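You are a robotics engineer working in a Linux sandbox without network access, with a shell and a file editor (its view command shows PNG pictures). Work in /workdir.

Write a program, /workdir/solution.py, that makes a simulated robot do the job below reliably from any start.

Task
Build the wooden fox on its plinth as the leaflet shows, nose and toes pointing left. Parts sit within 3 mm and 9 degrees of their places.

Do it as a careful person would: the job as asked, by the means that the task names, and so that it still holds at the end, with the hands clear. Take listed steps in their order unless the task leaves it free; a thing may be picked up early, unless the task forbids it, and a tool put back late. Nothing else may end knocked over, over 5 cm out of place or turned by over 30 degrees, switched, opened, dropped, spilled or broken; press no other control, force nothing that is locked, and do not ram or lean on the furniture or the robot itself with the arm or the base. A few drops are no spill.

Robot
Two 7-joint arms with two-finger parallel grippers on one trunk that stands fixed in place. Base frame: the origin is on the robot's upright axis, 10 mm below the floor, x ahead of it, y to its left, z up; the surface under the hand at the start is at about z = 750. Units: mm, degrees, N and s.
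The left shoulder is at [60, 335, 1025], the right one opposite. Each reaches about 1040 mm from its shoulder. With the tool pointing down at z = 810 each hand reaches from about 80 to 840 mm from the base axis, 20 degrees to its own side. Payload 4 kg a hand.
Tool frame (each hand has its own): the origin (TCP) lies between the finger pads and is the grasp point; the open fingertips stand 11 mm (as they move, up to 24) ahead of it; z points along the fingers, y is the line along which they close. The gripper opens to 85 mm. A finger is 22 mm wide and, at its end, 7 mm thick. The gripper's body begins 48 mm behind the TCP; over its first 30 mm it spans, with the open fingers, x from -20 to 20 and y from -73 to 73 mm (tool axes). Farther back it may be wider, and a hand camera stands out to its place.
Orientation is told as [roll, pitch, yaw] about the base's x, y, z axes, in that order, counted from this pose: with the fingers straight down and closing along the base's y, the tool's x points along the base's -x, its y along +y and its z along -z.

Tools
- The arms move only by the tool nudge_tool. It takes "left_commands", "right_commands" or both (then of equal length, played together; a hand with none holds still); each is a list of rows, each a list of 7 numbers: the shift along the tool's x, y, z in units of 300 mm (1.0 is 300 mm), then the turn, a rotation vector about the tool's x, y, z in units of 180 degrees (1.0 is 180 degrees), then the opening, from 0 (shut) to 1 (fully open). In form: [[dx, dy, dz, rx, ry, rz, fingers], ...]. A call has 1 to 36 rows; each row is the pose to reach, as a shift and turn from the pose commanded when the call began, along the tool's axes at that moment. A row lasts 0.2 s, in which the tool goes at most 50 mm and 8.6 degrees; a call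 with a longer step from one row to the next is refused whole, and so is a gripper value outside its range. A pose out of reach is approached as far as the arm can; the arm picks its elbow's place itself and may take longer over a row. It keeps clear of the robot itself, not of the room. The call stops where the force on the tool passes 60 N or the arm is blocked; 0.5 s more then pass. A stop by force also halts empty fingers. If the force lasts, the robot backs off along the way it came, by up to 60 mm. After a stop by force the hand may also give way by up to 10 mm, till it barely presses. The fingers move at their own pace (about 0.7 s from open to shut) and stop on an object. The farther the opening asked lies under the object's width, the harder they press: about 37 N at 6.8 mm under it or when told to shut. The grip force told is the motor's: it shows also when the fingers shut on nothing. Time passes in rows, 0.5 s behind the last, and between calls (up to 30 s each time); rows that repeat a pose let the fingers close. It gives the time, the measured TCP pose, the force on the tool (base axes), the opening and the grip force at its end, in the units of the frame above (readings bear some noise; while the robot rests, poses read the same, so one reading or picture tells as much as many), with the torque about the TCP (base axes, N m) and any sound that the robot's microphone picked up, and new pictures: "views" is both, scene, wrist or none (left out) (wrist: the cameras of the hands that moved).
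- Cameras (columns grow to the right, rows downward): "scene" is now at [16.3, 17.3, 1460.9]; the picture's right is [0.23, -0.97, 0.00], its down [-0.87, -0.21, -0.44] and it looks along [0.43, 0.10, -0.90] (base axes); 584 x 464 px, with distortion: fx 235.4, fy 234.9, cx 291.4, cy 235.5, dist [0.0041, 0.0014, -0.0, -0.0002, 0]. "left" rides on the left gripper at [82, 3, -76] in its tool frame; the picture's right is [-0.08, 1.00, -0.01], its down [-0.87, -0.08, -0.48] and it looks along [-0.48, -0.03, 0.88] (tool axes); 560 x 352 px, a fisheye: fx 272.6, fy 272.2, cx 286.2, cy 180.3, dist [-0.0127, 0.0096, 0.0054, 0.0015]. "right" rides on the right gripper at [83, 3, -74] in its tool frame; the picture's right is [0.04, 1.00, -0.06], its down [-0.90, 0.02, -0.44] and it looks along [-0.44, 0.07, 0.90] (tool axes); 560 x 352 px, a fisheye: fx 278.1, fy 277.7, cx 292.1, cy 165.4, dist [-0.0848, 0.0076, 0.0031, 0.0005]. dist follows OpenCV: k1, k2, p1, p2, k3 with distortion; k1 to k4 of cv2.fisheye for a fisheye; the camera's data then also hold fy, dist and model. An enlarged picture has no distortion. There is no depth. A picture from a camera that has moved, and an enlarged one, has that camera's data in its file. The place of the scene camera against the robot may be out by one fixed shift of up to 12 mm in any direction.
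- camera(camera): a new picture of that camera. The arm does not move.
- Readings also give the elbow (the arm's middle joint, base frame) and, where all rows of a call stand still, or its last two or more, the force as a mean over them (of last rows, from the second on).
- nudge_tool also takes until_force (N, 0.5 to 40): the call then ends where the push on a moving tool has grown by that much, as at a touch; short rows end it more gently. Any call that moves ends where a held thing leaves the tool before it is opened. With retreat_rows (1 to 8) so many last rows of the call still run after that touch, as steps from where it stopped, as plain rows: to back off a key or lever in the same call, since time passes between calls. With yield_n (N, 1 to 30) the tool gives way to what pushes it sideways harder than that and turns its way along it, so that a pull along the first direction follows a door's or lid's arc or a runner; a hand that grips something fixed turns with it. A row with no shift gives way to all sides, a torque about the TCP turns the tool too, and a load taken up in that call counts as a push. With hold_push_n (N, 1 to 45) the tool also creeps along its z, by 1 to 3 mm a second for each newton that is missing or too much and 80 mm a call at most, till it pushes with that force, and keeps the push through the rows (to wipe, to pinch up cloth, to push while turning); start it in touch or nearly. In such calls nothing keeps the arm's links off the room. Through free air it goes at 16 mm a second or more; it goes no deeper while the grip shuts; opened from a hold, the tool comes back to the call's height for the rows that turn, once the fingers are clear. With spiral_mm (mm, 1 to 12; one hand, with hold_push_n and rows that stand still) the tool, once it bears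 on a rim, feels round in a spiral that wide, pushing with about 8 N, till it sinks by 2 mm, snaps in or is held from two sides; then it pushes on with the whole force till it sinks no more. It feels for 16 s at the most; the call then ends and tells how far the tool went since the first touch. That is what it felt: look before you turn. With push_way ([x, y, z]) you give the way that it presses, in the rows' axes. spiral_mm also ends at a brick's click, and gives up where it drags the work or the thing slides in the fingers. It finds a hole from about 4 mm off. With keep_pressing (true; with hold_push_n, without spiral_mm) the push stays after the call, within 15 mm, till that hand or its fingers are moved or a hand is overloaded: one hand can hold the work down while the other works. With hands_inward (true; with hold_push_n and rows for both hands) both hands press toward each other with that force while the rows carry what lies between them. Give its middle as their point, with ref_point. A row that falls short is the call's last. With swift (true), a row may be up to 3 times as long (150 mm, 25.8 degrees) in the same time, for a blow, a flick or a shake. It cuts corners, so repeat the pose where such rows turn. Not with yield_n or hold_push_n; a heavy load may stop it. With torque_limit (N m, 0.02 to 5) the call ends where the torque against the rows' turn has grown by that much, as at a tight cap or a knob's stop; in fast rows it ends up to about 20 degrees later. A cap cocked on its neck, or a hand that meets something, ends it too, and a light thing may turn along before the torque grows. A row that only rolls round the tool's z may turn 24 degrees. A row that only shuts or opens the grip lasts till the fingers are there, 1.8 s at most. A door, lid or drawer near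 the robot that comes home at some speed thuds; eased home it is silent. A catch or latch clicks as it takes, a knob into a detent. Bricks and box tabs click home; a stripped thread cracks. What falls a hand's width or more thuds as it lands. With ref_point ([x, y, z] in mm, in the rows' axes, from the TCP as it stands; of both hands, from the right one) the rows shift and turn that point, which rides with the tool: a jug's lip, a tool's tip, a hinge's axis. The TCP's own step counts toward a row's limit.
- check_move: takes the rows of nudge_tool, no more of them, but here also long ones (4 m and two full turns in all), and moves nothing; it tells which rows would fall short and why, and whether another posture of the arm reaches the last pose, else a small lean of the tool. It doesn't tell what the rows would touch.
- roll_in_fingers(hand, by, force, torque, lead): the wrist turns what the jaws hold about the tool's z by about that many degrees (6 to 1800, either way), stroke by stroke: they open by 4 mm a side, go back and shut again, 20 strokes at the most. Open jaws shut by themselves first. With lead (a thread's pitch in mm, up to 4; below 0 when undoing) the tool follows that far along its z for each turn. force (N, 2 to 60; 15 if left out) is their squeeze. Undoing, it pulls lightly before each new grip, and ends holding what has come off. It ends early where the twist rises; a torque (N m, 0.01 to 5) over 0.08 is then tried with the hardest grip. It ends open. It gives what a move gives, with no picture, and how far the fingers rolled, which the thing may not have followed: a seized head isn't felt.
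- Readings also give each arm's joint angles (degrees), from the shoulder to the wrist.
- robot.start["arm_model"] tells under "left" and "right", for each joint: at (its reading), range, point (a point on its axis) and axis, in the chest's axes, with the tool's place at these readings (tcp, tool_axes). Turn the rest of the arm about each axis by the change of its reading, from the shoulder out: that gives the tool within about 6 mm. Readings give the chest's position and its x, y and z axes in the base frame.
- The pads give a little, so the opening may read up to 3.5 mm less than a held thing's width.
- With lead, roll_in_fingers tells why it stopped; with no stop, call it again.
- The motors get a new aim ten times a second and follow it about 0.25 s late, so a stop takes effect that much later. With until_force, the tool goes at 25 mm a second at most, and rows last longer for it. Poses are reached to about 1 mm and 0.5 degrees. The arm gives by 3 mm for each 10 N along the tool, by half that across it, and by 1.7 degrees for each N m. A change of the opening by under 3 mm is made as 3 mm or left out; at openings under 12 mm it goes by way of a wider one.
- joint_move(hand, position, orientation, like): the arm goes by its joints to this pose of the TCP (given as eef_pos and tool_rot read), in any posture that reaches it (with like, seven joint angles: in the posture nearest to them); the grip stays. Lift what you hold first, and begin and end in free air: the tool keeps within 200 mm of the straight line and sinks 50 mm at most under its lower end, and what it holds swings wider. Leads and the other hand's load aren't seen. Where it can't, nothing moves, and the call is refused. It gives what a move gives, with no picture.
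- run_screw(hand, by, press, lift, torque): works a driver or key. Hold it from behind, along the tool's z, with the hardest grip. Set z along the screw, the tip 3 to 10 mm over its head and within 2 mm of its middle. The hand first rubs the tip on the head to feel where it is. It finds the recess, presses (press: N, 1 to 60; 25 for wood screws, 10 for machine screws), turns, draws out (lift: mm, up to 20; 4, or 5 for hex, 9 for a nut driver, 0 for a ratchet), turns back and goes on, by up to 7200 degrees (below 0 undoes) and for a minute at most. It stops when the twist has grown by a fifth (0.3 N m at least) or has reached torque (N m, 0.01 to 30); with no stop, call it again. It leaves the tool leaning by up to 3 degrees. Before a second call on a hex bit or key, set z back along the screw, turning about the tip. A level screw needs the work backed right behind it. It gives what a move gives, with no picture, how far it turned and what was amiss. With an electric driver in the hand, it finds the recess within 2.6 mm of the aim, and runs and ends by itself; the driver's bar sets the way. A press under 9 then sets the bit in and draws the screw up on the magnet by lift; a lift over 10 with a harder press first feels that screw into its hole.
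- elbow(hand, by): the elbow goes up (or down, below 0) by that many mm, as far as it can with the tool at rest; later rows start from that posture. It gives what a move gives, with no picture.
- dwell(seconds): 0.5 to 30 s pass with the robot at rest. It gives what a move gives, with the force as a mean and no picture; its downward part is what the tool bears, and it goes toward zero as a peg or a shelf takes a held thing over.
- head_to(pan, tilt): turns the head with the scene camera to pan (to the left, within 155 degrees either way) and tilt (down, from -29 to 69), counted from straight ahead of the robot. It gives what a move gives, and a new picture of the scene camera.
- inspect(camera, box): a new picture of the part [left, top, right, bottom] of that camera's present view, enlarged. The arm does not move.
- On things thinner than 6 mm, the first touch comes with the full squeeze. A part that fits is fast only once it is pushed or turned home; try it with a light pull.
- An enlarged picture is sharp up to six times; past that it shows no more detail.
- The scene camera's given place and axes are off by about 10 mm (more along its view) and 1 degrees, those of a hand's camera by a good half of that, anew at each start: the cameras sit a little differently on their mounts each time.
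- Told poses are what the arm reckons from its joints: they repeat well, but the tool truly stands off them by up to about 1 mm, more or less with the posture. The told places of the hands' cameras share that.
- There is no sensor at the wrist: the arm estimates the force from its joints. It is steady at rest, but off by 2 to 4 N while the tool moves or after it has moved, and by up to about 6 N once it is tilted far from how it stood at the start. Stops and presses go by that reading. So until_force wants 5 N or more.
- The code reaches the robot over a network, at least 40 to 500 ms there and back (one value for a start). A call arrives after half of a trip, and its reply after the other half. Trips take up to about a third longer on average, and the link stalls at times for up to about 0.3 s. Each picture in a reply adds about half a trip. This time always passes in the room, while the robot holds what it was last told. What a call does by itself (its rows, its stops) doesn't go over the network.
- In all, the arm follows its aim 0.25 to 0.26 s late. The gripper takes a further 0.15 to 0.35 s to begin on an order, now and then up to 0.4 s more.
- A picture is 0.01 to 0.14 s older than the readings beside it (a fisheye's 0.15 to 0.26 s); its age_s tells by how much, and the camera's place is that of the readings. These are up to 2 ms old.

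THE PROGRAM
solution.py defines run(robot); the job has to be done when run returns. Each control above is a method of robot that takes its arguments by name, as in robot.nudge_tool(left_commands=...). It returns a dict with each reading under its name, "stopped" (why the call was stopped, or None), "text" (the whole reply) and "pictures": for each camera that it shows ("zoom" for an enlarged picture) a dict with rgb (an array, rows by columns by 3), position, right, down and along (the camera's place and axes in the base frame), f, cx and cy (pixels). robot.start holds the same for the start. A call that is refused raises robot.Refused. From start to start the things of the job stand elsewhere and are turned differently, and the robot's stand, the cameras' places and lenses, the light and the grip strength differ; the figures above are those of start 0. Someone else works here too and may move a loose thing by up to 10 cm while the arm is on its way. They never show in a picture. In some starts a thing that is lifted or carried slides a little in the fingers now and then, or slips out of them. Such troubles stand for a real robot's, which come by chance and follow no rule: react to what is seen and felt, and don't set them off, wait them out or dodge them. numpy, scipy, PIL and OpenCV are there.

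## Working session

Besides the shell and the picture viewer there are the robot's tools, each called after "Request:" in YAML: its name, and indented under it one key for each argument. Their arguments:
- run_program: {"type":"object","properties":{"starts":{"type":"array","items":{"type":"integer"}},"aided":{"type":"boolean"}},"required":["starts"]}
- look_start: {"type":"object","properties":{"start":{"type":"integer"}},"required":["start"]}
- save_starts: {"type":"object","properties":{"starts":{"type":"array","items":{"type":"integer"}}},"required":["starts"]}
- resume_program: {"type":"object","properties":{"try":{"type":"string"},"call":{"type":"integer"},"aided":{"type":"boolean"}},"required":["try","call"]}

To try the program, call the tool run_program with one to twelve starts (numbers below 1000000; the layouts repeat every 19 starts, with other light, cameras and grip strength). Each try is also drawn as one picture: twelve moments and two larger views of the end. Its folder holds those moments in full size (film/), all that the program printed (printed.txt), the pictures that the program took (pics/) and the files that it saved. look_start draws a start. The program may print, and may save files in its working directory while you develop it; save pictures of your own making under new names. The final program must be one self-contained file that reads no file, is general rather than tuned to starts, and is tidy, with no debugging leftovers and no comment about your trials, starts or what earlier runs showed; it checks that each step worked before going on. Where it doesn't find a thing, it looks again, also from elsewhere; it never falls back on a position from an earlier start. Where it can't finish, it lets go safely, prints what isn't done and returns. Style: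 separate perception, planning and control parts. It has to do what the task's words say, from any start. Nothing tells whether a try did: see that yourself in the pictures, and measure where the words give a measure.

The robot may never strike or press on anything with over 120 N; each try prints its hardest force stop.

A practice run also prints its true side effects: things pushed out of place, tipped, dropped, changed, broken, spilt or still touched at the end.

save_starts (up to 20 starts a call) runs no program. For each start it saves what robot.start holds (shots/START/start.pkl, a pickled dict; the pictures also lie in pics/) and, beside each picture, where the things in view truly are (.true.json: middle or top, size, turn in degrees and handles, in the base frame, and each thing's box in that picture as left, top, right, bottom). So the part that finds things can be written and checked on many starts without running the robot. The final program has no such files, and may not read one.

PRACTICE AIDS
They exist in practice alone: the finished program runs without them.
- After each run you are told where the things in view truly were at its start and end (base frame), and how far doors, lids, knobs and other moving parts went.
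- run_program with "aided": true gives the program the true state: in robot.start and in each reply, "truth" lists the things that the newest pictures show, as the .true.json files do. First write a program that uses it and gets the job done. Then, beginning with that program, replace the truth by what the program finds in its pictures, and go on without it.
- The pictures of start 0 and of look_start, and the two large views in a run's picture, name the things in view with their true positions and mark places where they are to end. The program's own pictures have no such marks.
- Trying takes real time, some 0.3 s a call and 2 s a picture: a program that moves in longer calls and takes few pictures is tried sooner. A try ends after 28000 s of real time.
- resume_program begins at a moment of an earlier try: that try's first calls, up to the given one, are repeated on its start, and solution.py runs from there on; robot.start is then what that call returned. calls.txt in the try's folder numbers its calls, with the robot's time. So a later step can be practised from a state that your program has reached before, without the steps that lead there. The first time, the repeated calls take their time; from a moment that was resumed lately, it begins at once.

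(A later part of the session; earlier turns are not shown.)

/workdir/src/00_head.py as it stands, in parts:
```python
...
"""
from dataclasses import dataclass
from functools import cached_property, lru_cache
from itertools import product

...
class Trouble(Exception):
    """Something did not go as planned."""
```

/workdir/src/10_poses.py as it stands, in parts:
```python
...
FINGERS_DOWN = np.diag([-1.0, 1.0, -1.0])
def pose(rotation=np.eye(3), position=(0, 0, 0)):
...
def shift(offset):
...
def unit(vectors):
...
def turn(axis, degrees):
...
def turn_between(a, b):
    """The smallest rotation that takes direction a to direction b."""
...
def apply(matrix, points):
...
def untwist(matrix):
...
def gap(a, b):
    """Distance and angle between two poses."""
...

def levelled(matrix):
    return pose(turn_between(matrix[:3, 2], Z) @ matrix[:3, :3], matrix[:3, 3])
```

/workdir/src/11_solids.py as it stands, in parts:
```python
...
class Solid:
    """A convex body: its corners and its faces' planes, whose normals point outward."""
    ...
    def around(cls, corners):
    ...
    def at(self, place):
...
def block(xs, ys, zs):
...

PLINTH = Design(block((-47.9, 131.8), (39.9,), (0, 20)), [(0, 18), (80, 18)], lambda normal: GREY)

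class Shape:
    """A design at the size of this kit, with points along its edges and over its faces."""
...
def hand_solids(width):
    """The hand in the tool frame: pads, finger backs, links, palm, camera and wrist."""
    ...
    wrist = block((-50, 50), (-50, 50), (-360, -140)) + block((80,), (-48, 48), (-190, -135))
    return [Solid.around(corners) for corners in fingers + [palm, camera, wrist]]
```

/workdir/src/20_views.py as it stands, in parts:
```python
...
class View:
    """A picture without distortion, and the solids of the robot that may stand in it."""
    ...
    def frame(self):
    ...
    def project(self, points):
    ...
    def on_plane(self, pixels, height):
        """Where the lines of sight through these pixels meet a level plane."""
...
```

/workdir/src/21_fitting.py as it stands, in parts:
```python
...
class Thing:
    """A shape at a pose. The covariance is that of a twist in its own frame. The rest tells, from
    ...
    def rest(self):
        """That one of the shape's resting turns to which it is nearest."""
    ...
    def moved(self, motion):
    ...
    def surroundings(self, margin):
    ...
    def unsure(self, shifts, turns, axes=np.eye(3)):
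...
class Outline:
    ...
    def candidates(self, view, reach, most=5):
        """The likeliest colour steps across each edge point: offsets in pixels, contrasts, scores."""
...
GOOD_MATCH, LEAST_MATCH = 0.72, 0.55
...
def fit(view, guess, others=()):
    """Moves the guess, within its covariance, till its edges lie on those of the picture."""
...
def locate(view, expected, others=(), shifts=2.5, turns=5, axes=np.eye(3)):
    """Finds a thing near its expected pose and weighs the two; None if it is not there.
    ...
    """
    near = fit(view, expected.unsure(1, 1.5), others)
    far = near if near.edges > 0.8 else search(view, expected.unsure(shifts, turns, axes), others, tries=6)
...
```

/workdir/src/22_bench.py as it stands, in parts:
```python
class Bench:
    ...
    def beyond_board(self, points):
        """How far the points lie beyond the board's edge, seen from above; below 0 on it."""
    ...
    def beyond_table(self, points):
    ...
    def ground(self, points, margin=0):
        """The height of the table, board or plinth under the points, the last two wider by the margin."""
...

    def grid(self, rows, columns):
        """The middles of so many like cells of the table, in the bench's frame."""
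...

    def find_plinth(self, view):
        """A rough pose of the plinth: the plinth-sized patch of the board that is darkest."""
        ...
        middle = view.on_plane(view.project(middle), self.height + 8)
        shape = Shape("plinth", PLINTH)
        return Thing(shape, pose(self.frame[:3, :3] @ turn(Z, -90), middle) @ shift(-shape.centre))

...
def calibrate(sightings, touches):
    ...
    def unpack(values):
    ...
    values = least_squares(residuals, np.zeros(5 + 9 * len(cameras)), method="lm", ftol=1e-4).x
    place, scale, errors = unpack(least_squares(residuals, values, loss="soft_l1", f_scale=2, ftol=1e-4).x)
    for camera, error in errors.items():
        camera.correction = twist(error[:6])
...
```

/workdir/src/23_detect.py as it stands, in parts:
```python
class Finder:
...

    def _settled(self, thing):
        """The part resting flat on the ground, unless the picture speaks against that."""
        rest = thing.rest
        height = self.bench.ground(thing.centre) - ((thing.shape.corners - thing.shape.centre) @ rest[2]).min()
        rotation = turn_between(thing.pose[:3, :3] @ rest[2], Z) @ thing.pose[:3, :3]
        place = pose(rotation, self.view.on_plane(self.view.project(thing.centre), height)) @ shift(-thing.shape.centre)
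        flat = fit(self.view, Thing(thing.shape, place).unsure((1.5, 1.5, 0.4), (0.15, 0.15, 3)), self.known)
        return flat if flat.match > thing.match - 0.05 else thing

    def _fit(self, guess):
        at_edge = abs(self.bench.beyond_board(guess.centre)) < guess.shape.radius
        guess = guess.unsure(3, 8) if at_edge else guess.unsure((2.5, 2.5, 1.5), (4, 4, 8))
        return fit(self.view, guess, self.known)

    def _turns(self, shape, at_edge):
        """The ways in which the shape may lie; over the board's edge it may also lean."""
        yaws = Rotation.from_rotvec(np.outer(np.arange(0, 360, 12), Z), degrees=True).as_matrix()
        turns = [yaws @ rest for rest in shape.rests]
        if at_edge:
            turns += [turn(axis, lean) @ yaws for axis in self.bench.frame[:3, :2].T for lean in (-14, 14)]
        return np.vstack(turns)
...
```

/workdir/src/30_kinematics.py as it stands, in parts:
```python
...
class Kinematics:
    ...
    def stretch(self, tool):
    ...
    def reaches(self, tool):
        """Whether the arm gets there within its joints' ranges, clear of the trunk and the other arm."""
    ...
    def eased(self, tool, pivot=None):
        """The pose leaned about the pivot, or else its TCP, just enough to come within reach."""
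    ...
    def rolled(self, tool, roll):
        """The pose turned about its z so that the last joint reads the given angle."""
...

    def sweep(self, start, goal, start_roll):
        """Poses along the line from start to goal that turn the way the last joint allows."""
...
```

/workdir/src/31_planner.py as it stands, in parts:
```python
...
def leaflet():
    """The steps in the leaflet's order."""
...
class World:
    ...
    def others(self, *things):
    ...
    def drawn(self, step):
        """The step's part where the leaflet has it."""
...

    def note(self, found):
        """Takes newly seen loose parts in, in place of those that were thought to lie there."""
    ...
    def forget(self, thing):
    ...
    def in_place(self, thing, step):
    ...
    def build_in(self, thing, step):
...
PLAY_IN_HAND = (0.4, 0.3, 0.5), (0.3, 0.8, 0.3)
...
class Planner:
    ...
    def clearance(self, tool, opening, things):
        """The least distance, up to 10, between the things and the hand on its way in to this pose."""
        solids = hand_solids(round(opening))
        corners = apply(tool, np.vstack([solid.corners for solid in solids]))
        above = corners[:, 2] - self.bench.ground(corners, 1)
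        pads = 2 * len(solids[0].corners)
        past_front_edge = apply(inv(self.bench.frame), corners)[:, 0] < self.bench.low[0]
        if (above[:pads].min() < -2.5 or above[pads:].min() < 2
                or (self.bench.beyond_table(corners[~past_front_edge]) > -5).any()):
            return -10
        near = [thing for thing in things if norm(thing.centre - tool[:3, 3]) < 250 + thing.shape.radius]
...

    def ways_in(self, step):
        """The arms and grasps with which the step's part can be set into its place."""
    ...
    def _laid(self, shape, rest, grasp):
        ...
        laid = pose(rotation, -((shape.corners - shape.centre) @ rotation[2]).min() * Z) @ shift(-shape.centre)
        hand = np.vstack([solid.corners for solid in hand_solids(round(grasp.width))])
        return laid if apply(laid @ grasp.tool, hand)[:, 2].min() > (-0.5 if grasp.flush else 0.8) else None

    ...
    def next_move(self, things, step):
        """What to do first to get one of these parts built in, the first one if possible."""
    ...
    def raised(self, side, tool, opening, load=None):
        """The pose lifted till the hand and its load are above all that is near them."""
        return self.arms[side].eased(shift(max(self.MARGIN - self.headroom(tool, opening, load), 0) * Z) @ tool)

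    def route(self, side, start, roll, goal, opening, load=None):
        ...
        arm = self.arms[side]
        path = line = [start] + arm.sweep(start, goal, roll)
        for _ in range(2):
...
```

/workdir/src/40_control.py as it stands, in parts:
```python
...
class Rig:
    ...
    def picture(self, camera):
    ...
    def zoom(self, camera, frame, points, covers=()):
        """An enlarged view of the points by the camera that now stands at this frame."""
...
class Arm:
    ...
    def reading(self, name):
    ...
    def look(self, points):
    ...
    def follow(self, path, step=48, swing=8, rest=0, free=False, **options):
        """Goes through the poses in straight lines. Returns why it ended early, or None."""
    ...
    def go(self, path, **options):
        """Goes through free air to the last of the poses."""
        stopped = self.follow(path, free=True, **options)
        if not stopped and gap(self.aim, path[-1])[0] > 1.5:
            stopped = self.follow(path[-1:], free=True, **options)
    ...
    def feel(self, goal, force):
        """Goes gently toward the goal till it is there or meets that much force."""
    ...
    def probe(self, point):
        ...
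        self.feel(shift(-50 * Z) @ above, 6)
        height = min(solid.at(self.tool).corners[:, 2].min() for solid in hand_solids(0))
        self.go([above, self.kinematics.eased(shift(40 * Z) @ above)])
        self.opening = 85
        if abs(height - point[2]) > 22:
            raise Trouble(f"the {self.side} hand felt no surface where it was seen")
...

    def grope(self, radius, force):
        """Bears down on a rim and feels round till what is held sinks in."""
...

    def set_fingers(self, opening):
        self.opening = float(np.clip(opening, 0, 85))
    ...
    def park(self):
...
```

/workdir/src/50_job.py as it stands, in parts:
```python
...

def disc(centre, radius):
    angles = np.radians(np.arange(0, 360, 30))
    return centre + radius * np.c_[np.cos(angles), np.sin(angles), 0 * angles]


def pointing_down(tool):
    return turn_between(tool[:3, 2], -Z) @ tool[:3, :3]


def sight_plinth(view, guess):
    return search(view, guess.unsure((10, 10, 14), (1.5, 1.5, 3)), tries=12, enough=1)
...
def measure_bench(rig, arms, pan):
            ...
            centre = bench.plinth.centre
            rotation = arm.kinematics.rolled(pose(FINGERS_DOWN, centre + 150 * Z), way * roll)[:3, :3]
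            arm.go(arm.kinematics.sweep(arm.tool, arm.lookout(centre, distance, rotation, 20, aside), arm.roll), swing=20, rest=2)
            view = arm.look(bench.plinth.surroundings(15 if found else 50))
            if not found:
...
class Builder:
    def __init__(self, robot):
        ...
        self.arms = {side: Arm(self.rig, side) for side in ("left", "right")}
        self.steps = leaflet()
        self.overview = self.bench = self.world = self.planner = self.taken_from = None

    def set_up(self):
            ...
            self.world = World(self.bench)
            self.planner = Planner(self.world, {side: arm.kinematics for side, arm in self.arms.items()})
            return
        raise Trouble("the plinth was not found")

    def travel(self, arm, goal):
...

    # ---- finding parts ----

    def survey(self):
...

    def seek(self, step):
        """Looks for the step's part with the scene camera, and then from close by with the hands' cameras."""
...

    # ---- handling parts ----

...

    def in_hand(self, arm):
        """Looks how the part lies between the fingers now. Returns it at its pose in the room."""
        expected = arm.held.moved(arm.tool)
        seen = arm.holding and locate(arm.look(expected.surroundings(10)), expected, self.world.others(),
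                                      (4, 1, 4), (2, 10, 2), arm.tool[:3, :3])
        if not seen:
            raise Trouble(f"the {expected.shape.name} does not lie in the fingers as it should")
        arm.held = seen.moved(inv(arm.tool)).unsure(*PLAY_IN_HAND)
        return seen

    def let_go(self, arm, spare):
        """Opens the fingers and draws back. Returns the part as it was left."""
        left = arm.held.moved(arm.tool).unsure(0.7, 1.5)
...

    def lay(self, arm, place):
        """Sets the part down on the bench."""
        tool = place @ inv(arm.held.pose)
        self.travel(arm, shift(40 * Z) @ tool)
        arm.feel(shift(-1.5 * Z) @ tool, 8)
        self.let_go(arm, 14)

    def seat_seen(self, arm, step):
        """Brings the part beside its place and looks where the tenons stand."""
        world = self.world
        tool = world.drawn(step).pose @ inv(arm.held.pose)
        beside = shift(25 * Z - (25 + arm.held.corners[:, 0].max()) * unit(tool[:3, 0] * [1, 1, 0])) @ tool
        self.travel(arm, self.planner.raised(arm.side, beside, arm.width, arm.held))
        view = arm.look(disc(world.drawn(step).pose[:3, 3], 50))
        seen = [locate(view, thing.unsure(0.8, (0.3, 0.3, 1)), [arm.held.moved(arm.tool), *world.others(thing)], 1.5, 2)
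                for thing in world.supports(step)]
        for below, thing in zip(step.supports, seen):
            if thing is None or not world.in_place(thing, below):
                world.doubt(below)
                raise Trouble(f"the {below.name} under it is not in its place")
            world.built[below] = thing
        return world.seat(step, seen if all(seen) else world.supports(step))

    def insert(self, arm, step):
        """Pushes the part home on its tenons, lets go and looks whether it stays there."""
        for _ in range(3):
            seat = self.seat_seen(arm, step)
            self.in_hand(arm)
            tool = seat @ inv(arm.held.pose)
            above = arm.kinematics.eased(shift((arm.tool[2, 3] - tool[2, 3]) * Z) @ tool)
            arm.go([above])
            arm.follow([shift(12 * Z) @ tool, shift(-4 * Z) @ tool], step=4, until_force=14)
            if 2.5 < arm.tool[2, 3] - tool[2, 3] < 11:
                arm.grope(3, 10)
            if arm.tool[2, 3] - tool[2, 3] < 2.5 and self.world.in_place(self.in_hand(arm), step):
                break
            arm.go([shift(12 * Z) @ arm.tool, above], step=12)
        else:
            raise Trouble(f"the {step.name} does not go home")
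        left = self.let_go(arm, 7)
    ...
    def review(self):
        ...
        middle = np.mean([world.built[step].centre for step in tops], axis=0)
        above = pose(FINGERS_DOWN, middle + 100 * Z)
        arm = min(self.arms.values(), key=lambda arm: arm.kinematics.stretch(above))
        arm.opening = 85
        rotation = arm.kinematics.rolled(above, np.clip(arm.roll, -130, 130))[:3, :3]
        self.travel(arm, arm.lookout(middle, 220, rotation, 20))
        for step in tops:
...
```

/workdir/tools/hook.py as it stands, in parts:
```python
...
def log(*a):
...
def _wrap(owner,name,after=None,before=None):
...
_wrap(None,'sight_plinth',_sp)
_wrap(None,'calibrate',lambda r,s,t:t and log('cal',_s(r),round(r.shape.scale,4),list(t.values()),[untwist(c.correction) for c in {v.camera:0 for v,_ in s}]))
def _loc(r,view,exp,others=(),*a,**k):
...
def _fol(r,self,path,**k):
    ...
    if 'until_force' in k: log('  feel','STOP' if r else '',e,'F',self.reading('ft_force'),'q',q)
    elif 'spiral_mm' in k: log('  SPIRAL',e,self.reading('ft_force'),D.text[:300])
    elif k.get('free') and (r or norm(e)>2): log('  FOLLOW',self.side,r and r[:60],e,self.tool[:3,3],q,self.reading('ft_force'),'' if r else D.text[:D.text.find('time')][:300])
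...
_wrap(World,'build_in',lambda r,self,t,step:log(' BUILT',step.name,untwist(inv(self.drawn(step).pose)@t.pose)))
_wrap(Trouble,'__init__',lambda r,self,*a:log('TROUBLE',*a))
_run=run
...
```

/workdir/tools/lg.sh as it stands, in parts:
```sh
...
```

```bash
cd /workdir && tools/lg.sh 015_start7 54 84; echo; tools/lg.sh 015_start1 189 203; echo;  tools/lg.sh 015_start1 260 273
```

```text
[93 87 #54]  feel [0.2 0.32 0.13] F [2.1, -1.3, 1.4] q [ 49 44 38 104 -38 45 -18]
[95 88 #55]  fingers 0 15.2 21.2 F [2.1, -0.2, 0.5]
[98 92 #57]  locate plinth@[534.1 18.8 754.1] yaw -90.0 tilt 0.2 m0.87 p0.99 s0.45 miss [-0.39 -0.23 0.05 0.13 0.21 0.06]
[98 93 #58]  locate paw@[550.7 -23.8 813.3] yaw -90.1 tilt 0.3 m0.71 p0.94 s1.00 miss [ 0.37 -0.14 0.03 0.05 0.24 0.03]
[103 97 #60]  feel [0.08 0.09 3.66] F [0.5, -2.1, 7.7] q [ 41 53 12 68 -10 60 61]
[103 98 #61]  locate paw@[551.1 18.1 773. ] yaw -89.9 tilt 0.1 m0.64 p0.94 s0.90 miss [ 0.63 -0.09 0.19 0.04 0.17 0.05]
[106 101 #62]  fingers 22.2 22.3 0.1 F [2.2, -0.3, 1.2]
[107 102 #64]  locate paw@[551.4 18.3 772.9] yaw -90.0 tilt 0.2 m0.88 p0.97 s1.00 miss [-0.13 0.28 -0.02 0.15 0.06 -0.1 ]
[107 102 #64]  BUILT paw [ 0.1 -0.04 -0.08 0.13 0.2 0.02]
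[107 102 #64] STEP paw (0, -18)
[107 102 #64]  plan ('right', 'paw@[381.4 -20.5 753.8] yaw 71.0 tilt 0.1 m0.80 p0.91 s1.00', ([-1., 0., 34., 0., 0., 0.]), (15.2), 29, None)
[113 105 #66]  parts right paw@[379.9 -21.3 753.8] yaw 69.7 tilt 0.0 m0.85 p0.95 s1.00
[113 106 #66]  plan ('right', 'paw@[379.9 -21.3 753.8] yaw 69.7 tilt 0.0 m0.85 p0.95 s1.00', ([-1., 0., 34., 0., 0., 0.]), (15.2), 29, None)
[116 107 #68]  locate paw@[380.1 -21.3 753.9] yaw 69.8 tilt 0.0 m0.90 p0.97 s1.00 miss [ 0.08 -0.21 0.09 0.02 0.03 0.08]
[118 108 #69]  feel [ 0.23 -0.1 -0.23] F [2.4, -0.2, 0.5] q [ 80 52 59 107 -55 55 -105]
[120 109 #70]  fingers 0 15.2 20.7 F [2.5, -0.5, 0.8]
[125 114 #72]  locate plinth@[534.1 19. 753.6] yaw -90.0 tilt 0.3 m0.79 p0.99 s0.37 miss [-0.65 -0.21 -0.4 0.09 0.25 0.05]
[125 115 #73]  locate paw@[517.3 -22.3 815.5] yaw -90.0 tilt 0.2 m0.71 p0.93 s1.00 miss [ 0.06 -0.08 -0.34 0.04 0.28 0.03]
[131 121 #75]  feel STOP [ 0.22 -0.05 9.07] F [1.2, 0.3, -0.3] q [35 49 -5 76 4 55 50]
[139 137 #76]  stopped: stopped in row 2 (right hand): it sank and bears again, or is held from two sides; the commanded pose is now the measured one
[139 137 #76]  SPIRAL [-3.4 -2.9 -5.7] [3.8, 2.2, 1.5] time: 139.2
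[139 138 #77]  locate paw@[514.6 15.8 772.6] yaw -89.7 tilt 1.7 m0.67 p0.97 s0.90 miss [0.73 0.1 0.62 0.13 0.21 0.07]
[144 143 #80]  locate plinth@[532.2 17.6 754.1] yaw -89.5 tilt 0.2 m0.76 p0.99 s0.39 miss [ 0.73 -2.11 0.07 0.02 0.15 0.59]
[144 144 #81]  locate paw@[516.8 -21.5 814.7] yaw -90.3 tilt 0.4 m0.69 p0.93 s1.00 miss [-0.32 0.06 -0.34 0.04 0.19 -0. ]
[149 148 #83]  feel STOP [ 0.24 -0.48 8.18] F [1.8, 0.8, 0.5] q [34 50 -6 75 5 56 49]
[152 153 #84]  stopped: stopped in row 2 (right hand): it sank and bears again, or is held from two sides; the commanded pose is now the measured one
[152 153 #84]  SPIRAL [-0.9 -0.4 -6.2] [1.3, -0.6, 1.4] time: 152.3

[318 277 #190]  locate thigh@[ 668.3 -232.7 750.5] yaw -117.5 tilt 0.1 m0.95 p0.98 s1.00 miss [-0.09 0.01 -0.01 -0.03 0.05 -0.07]
[320 278 #191]  feel [-0.9 0.71 0.54] F [-1.3, -0.7, 3.6] q [ -8 55 -26 74 18 49 46]
[322 279 #192]  fingers 0 16.1 29.9 F [-0.3, -0.7, 3.5]
[325 283 #194]  locate paw@[679.8 67.1 768.8] yaw -87.4 tilt 0.3 m0.89 p0.96 s1.00 miss [-0.49 -0.25 0.15 -0. -0.06 -0.09]
[325 284 #195]  locate thigh@[680.4 27. 814.6] yaw -87.6 tilt 0.4 m0.79 p0.94 s1.00 miss [-0.89 0.05 -1.74 -0. 0.21 0.03]
[330 289 #197]  feel STOP [ 0.58 -0.12 12.99] F [-0.3, -2.1, 1.1] q [ 24 72 -30 23 19 82 59]
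[348 332 #198]  SPIRAL [-0.1 2. -8.6] [-3.4, -4.9, 9.4] time: 347.5
[348 333 #199]  locate thigh@[680.3 68. 791.6] yaw -87.6 tilt 0.5 m0.78 p0.95 s1.00 miss [ 0.77 0.13 0.32 -0.08 -0.18 0.07]
[351 337 #200]  fingers 22.6 22.8 0.1 F [-1.1, -2.2, 1.3]
[352 338 #201]  FOLLOW right None [-1.3 1.25 -7.04] [678.8 59.7 868.6] [ 24 70 -28 22 18 85 59] [0.6, -0.9, 1.2] 
[353 340 #203]  locate thigh@[680.3 67.5 791.9] yaw -87.5 tilt 0.2 m0.92 p1.00 s1.00 miss [ 0.46 -0.05 0.25 0.26 0.63 0.11]
[353 340 #203]  BUILT thigh [-0.51 0.52 0.83 0.07 0.22 -0.02]
[353 340 #203] STEP thigh (80, -18)
[353 340 #203]  plan ('right', 'thigh@[ 467.2 -325.6 741.2] yaw -61.3 tilt 0.0 m0.80 p0.97 s1.00', ([ 10., -0., 38., 16., -0., 179.]), (15.7), 30, None)

[457 449 #260]  locate back@[754.2 341.4 751.6] yaw -56.7 tilt 0.1 m0.91 p0.98 s1.00 miss [-0.06 0.16 0.29 0.02 0.01 0.03]
[460 450 #261]  feel [ 0.14 -0.45 -0.54] F [1.0, 2.6, 0.4] q [ 8 71 32 39 -31 76 -111]
[461 453 #262]  fingers 37.3 42.0 17.8 F [1.0, 0.6, 0.4]
[465 458 #264]  locate chest@[660.5 139.5 817.5] yaw -87.3 tilt 0.3 m0.90 p0.99 s0.85 miss [ 0.09 -0.21 -0.11 0. -0.02 -0.02]
[465 458 #264]  locate haunch@[663.4 65.6 817.8] yaw -87.3 tilt 0.6 m0.81 p0.99 s0.52 miss [ 0.17 -0.08 0.18 -0. -0.23 0.23]
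[465 459 #265]  locate back@[663.8 45.2 863.7] yaw -87.4 tilt 0.1 m0.78 p0.99 s1.00 miss [-0.29 0.1 -0.43 0. -0.01 0.01]
[469 465 #267]  feel STOP [0.53 0.33 9.51] F [1.4, 4.3, -1.8] q [ 32 56 28 53 -24 75 -101]
[487 527 #268]  SPIRAL [-2.5 -0.7 -5.2] [4.0, 2.2, 6.2] time: 487.2
[487 528 #269]  locate back@[660.4 100.7 840.1] yaw -88.2 tilt 0.7 m0.67 p1.00 s1.00 miss [-0.32 0.21 0.06 -0. 0.13 0.01]
[490 533 #270]  fingers 49.5 49.7 0.0 F [1.5, 2.0, -1.2]
[491 534 #271]  FOLLOW left None [-1.45 0.56 -5.6 ] [657.8 100.6 900.4] [ 32 54 28 51 -22 79 -101] [0.1, 0.5, -1.2] 
[492 535 #273]  locate back@[660.6 101.2 840.6] yaw -88.3 tilt 0.6 m0.60 p1.00 s1.00 miss [-0.53 0.19 0.49 -1.11 0.51 -0.15]
[492 535 #273]  BUILT back [ 0.07 -1. 1.48 -0.42 0.37 -0.87]
[492 535 #273] STEP neck (-10, 0)
[492 536 #273]  plan ('left', 'neck@[643.4 236.9 750.7] yaw 105.1 tilt 0.2 m0.79 p0.93 s0.80', ([ -3., 0., 25., 0., 0., 180.]), (33.3), 47, None)
```

```bash
cd /workdir && tools/pic.sh 015_start7 2 0.8 57 72 73 77; python3 -c "
from PIL import Image; print(Image.open('/workdir/tmp/a.png').size)"
```

```text
(896, 896)
```

View /workdir/tmp/a.png

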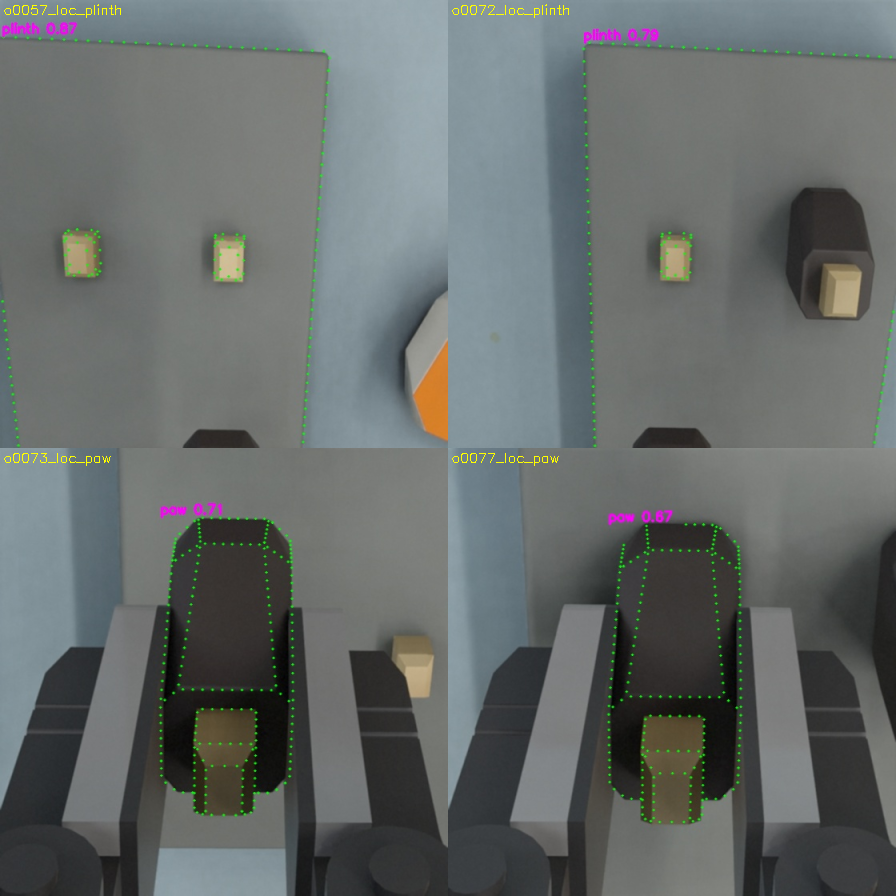

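```bash
cd /workdir && cp -r src tmp/src_ctx3 && cat > tools/ed.py <<'E'
def sub(f,*pairs):
    p='/workdir/src/'+f if '/' not in f else f; s=open(p).read()
    for a,b in zip(pairs[::2],pairs[1::2]):
        assert s.count(a)==1,(f,s.count(a),a[:70]); s=s.replace(a,b)
    open(p,'w').write(s)
def between(f,a,b,new):
    p='/workdir/src/'+f; s=open(p).read(); assert s.count(a)==1,(f,a); i=s.index(a); j=s.index(b,i+1) if b else len(s)
    open(p,'w').write(s[:i]+new+s[j:])
E
cat > tmp/e1.py <<'E'
import sys; sys.path.insert(0,'tools')
from ed import *
sub('11_solids.py','block((-47.9, 131.8), (39.9,), (0, 20))','block((-47.45, 131.35), (39.7,), (0, 20))',
'''    return [Solid.around(corners) for corners in fingers + [palm, camera, wrist]]
''','''    return [Solid.around(corners) for corners in fingers + [palm, camera, wrist]]


def hand_corners(tool, opening):
    return apply(tool, np.vstack([solid.corners for solid in hand_solids(round(opening))]))
''')
sub('21_fitting.py','near = fit(view, expected.unsure(1, 1.5), others)','near = fit(view, Thing(expected.shape, expected.pose, 6 * expected.covariance), others)')
sub('22_bench.py','''    def grid(self, rows''','''    def drawn_in(self, tool, opening=85):
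        """The pose shifted till the hand is over the table or in front of it, clear of walls and leaflet."""
        corners = hand_corners(inv(self.frame) @ tool, opening)[:, :2]
        inward = (np.maximum(self.low + 5 - corners.min(axis=0), 0) * (0, 1)
                  - np.maximum(corners.max(axis=0) - self.high + 5, 0))
        return shift(self.frame[:3, :2] @ inward) @ tool

    def grid(self, rows''',
'''    def find_plinth(self, view):''','''    def find_plinth(self, view, scale=1.0):''',
'''shape = Shape("plinth", PLINTH)
''','''shape = Shape("plinth", PLINTH, scale)
''',
'''    place, scale, errors = unpack(least_squares(residuals, values, loss="soft_l1", f_scale=2, ftol=1e-4).x)
''','''    result = least_squares(residuals, values, loss="soft_l1", f_scale=2, ftol=1e-4)
    if abs(result.fun).mean() > 3:
        raise Trouble("the views of the plinth do not agree")
    place, scale, errors = unpack(result.x)
''')
between('23_detect.py','    def _settled','    def _fit','''    def _settled(self, thing):
        """The part resting flat on the ground, unless the picture speaks against that."""
        def at_height(rotation, ground):
            height = ground - ((thing.shape.corners - thing.shape.centre) @ rotation[2]).min()
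            centre = self.view.on_plane(self.view.project(thing.centre), height)
            return pose(rotation, centre) @ shift(-thing.shape.centre)

        rotation = thing.pose[:3, :3]
        level = turn_between(rotation @ thing.rest[2], Z) @ rotation
        flat = max((fit(self.view, Thing(thing.shape, at_height(level, ground)).unsure((1.5, 1.5, 0.4), (0.15, 0.15, 3)),
                        self.known) for ground in {self.bench.ground(thing.centre, margin) for margin in (-6, 6)}),
                   key=lambda fitted: fitted.match)
        coarse = self.view.camera.name == "scene"
        if flat.match > thing.match - (0.15 if coarse else 0.05):
            return flat
        if coarse:
            thing.pose = at_height(rotation, self.bench.ground(thing.centre))
        return thing

''')
sub('31_planner.py','''        solids = hand_solids(round(opening))
        corners = apply(tool, np.vstack([solid.corners for solid in solids]))
''','''        solids, corners = hand_solids(round(opening)), hand_corners(tool, opening)
''','''        past_front_edge = apply(inv(self.bench.frame), corners)[:, 0] < self.bench.low[0]
        if (above[:pads].min() < -2.5 or above[pads:].min() < 2
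                or (self.bench.beyond_table(corners[~past_front_edge]) > -5).any()):
''','''        if above[:pads].min() < -2.5 or above[pads:].min() < 2 or gap(self.bench.drawn_in(tool, opening), tool)[0] > 1:
''','''        hand = np.vstack([solid.corners for solid in hand_solids(round(grasp.width))])
        return laid if apply(laid @ grasp.tool, hand)[:, 2].min() >''','''        return laid if hand_corners(laid @ grasp.tool, grasp.width)[:, 2].min() >''',
'''    def ways_in(self, step):''','''    def can_build(self, side, tool, width):
        """Whether the arm can come down to this pose among the built parts and open its fingers there."""
        return (self.arms[side].reaches(tool) and self.arms[side].reaches(shift(14 * Z) @ tool)
                and self.clearance(shift(Z) @ tool, width + 5, self.world.fixed) > 0)

    def ways_in(self, step):''',
'''for side, arm in self.arms.items()
                if arm.reaches(drawn.pose @ grasp.tool) and arm.reaches(shift(14 * Z) @ drawn.pose @ grasp.tool)
                and self.clearance(shift(Z) @ drawn.pose @ grasp.tool, grasp.width + 5, self.world.fixed) > 0]''',
'''for side in self.arms
                if self.can_build(side, drawn.pose @ grasp.tool, grasp.width)]''',
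'''        """The pose lifted till the hand and its load are above all that is near them."""
''','''        """The pose lifted till the hand and its load are above all that is near them."""
        tool = self.bench.drawn_in(tool, opening)
''',
'''path = line = [start] + arm.sweep(start, goal, roll)''','''path = line = [start] + [self.bench.drawn_in(tool, opening) for tool in arm.sweep(start, goal, roll)]''',
'''    def note(self, found):''','''    def follow(self, plinth):
        """Takes the plinth to have slid to where it was seen, with all that is built on it."""
        before = self.bench.plinth
        yaw = untwist(inv(before.pose) @ plinth.pose)[5]
        slide = pose(turn(Z, yaw), [*plinth.centre[:2], before.centre[2]]) @ shift(-before.centre)
        self.bench.plinth = before.moved(slide)
        self.built = {step: thing.moved(slide) for step, thing in self.built.items()}

    def note(self, found):''')
sub('40_control.py','if not stopped and gap(self.aim, path[-1])[0] > 1.5:','if not stopped and self.force < 8 and gap(self.aim, path[-1])[0] > 1.5:',
'''height = min(solid.at(self.tool).corners[:, 2].min() for solid in hand_solids(0))''','''height = hand_corners(self.tool, 0)[:, 2].min()''',
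'abs(height - point[2]) > 22','abs(height - point[2]) > 14')
between('40_control.py','    def grope','    def set_fingers','''    def push_home(self, tool):
        """Lowers what is held to this pose, and rocks it round if it catches. Tells whether it got there."""
        self.go([shift(height * Z) @ tool for height in (19, 12)], step=8, rest=1)
        aim = shift((tool - self.tool)[:3, 3].clip(-1, 1) * (0.7, 0.7, 0)) @ tool
        self.follow([shift(height * Z) @ aim for height in (10, -4, -1)], step=4, until_force=22)
        for radius in (0.7, 1.5):
            if 2 < self.tool[2, 3] - tool[2, 3] < 10:
                self.follow([shift(offset) @ aim for offset in (*disc(-Z, radius), -4 * Z, -4 * Z, -Z)], step=4)
        return self.tool[2, 3] - tool[2, 3] < 2

''')
sub('10_poses.py','''def levelled(''','''def disc(centre, radius):
    angles = np.radians(np.arange(0, 360, 30))
    return centre + radius * np.c_[np.cos(angles), np.sin(angles), 0 * angles]


def pointing_down(tool):
    return turn_between(tool[:3, 2], -Z) @ tool[:3, :3]


def levelled(''')
between('50_job.py','def disc(','def sight_plinth','')
sub('50_job.py','''            arm.go(arm.kinematics.sweep(arm.tool, arm.lookout(centre, distance, rotation, 20, aside), arm.roll), swing=20, rest=2)
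''','''            lookout = bench.drawn_in(arm.lookout(centre, distance, rotation, 20, aside))
            arm.go(arm.kinematics.sweep(arm.tool, lookout, arm.roll), swing=20, rest=2)
''','''    # ---- finding parts ----
''','''    # ---- finding things ----

    def find_plinth(self):
        """Looks for the plinth all over the board with the scene camera."""
        for arm in self.arms.values():
            arm.park()
        view = View(self.rig.picture("scene"), self.overview.camera)
        for guess in (self.bench.plinth, self.bench.find_plinth(view, self.world.scale)):
            seen = sight_plinth(self.rig.zoom(view.camera, view.frame, guess.surroundings(50)), guess)
            if seen.edges > LEAST_MATCH:
                seen = seen.moved(shift(view.on_plane(view.project(seen.centre), self.bench.plinth.centre[2]) - seen.centre))
                return self.world.follow(seen)
''')
between('50_job.py','    def seek(','    # ---- handling parts','''    def nearest_arm(self, point):
        return min(self.arms.values(), key=lambda arm: norm(arm.kinematics.shoulder - point))

    def seek(self, step):
        """Looks for the step's part with the scene camera, and then from close by with the hands' cameras."""
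        self.survey()
        roll = next(self.rolls)
        for point in sorted(apply(self.bench.frame, self.bench.grid(3, 8)), key=lambda at: self.bench.beyond_board(at) > 90):
            if not self.world.candidates(step):
                arm = self.nearest_arm(point)
                arm.opening = 85
                with suppress(Trouble):
                    self.world.note(self.look_over(arm, point, arm.kinematics.above(point, roll)))
        if not self.world.candidates(step):
            raise Trouble(f"no {step.name} is to be seen")

    def choose(self, step):
        """The next plan for the step, made on a close look by the hand that is to carry it out.
        None if that look finds the part in its place."""
        world, found, arm = self.world, [], None
        for looks in range(8):
            if not world.candidates(step):
                self.seek(step)
            things = sorted(world.candidates(step), key=lambda thing: thing not in found)
            plan = self.planner.next_move(things, step)
            if plan:
                thing, rotation = plan.thing, pointing_down(plan.thing.pose @ plan.grasp.tool)
                if thing in found and arm.side == plan.side:
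                    if looks > 2 or gap(pose(rotation), pose(pointing_down(arm.tool)))[1] < 45:
                        return plan
                arm = self.arms[plan.side]
                arm.opening = plan.opening
            else:
                thing, arm = things[-1], self.nearest_arm(things[-1].centre)
            if looks > 2 or not plan:
                rotation = arm.kinematics.above(thing.centre, next(self.rolls))
            found = self.look_over(arm, thing.centre, rotation, 180, thing.shape.radius + 40)
            world.forget(thing)
            world.note(found)
            for thing in found:
                if world.in_place(thing, step):
                    return world.build_in(thing, step)
        raise Trouble(f"no way was found to take the {step.name}")

''')
between('50_job.py','    def in_hand(','    def let_go','''    def in_hand(self, arm):
        """Looks how the part lies between the fingers now. Returns it at its pose in the room, or None."""
        expected = arm.held.moved(arm.tool)
        seen = locate(arm.look(expected.surroundings(10)), expected, self.world.others(),
                      (4, 0.5, 4), (0.6, 10, 0.6), arm.tool[:3, :3])
        if not arm.holding:
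            raise Trouble(f"the {expected.shape.name} has slipped out of the fingers")
        if seen:
            arm.held = seen.moved(inv(arm.tool)).unsure(*PLAY_IN_HAND)
        return seen

''')
between('50_job.py','    def lay(','        view = arm.look(disc(world.drawn','''    def lay(self, arm, place):
        """Sets the part down on the bench."""
        self.travel(arm, shift(25 * Z) @ place @ inv(arm.held.pose))
        self.in_hand(arm)
        arm.feel(shift(-1.5 * Z) @ place @ inv(arm.held.pose), 8)
        self.let_go(arm, 14)

    def come_beside(self, arm, step):
        """Brings the part beside its place, and looks where the plinth stands now."""
        for _ in range(2):
            plinth, tool = self.bench.plinth, self.world.drawn(step).pose @ inv(arm.held.pose)
            beside = shift(25 * Z - (25 + arm.held.corners[:, 0].max()) * unit(tool[:3, 0] * [1, 1, 0])) @ tool
            self.travel(arm, self.planner.raised(arm.side, beside, arm.width, arm.held))
            seen = locate(arm.look(plinth.surroundings(10)), plinth.unsure((1, 1, 0.6), (0.2, 0.2, 0.6)),
                          [arm.held.moved(arm.tool), *self.world.others(plinth)], (5, 5, 1), (0.3, 0.3, 3))
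            if seen:
                return self.world.follow(seen)
            self.find_plinth()
        raise Trouble("the plinth is not where it was")

    def seat_seen(self, arm, step):
        """Looks where the tenons for the step's part stand."""
        world = self.world
''')
between('50_job.py','''        for _ in range(3):
            seat = self.seat_seen''','''            arm.go([shift(12 * Z) @ arm.tool''','''        for _ in range(3):
            self.come_beside(arm, step)
            seat = self.seat_seen(arm, step)
            if not self.in_hand(arm):
                raise Trouble(f"the {step.name} is not seen in the fingers")
            tool = seat @ inv(arm.held.pose)
            if self.planner.clearance(shift(2.5 * Z) @ tool, arm.width + 3, self.world.fixed) < -1:
                raise Trouble(f"the {step.name} has slid too far in the fingers")
            above = arm.kinematics.eased(shift((arm.tool[2, 3] - tool[2, 3]) * Z) @ tool)
            arm.go([above])
            seen = arm.push_home(tool) and self.in_hand(arm)
            if seen and self.world.in_place(seen, step):
                break
''')
sub('50_job.py','''        self.steps = leaflet()
''','''        self.steps = leaflet()
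        self.rolls = cycle((90, -90, 0, 135, -135, 45, -45))
''','''            rotation = arm.kinematics.rolled(pose(FINGERS_DOWN, centre + 150 * Z), way * roll)[:3, :3]
            lookout = bench.drawn_in(arm.lookout(centre, distance, rotation, 20, aside))''','''            lookout = bench.drawn_in(arm.lookout(centre, distance, arm.kinematics.above(centre, way * roll), 20, aside))''',
'''        above = pose(FINGERS_DOWN, middle + 100 * Z)
        arm = min(self.arms.values(), key=lambda arm: arm.kinematics.stretch(above))
        arm.opening = 85
        rotation = arm.kinematics.rolled(above, np.clip(arm.roll, -130, 130))[:3, :3]
        self.travel(arm, arm.lookout(middle, 220, rotation, 20))''','''        arm = self.nearest_arm(middle)
        arm.opening = 85
        lookout = arm.lookout(middle, 220, arm.kinematics.above(middle, np.clip(arm.roll, -130, 130)), 20)
        self.travel(arm, self.bench.drawn_in(lookout))''')
sub('30_kinematics.py','''    def sweep(''','''    def above(self, point, roll):
        """The rotation of a hand that points down at the point with this angle of its last joint."""
        return self.rolled(pose(FINGERS_DOWN, point + 150 * Z), roll)[:3, :3]

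    def sweep(''')
sub('31_planner.py','''    def can_build(self, side, tool, width):
        """Whether the arm can come down to this pose among the built parts and open its fingers there."""
        return (self.arms[side].reaches(tool) and self.arms[side].reaches(shift(14 * Z) @ tool)
                and self.clearance(shift(Z) @ tool, width + 5, self.world.fixed) > 0)

''','','''for side in self.arms
                if self.can_build(side, drawn.pose @ grasp.tool, grasp.width)]''','''for side, arm in self.arms.items()
                if arm.reaches(drawn.pose @ grasp.tool) and arm.reaches(shift(14 * Z) @ drawn.pose @ grasp.tool)
                and self.clearance(shift(Z) @ drawn.pose @ grasp.tool, grasp.width + 5, self.world.fixed) > 0]''')
sub('00_head.py','from dataclasses','from contextlib import suppress\nfrom dataclasses','import product','import cycle, product')
sub('/workdir/tools/hook.py',"elif 'spiral_mm' in k: log('  SPIRAL',e,self.reading('ft_force'),D.text[:300])","elif len(path)==15 and k.get('step')==4: log('  ROCK',e,self.reading('ft_force'))",
"_wrap(Trouble,","_wrap(World,'follow',before=lambda self,p:log('  plinth slide',(p.centre-self.bench.plinth.centre).round(1)))\n_wrap(None,'least_squares',lambda r,*a,**k:setattr(D,'res',abs(r.fun).mean()))\n_wrap(Trouble,",
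"round(r.shape.scale,4),","round(r.shape.scale,4),'res',round(D.res,2),")
E
python3 tmp/e1.py && sed -i 's/SPIRAL/ROCK/' tools/sum.sh && tools/build.sh
```

```text
1893 solution.py
```

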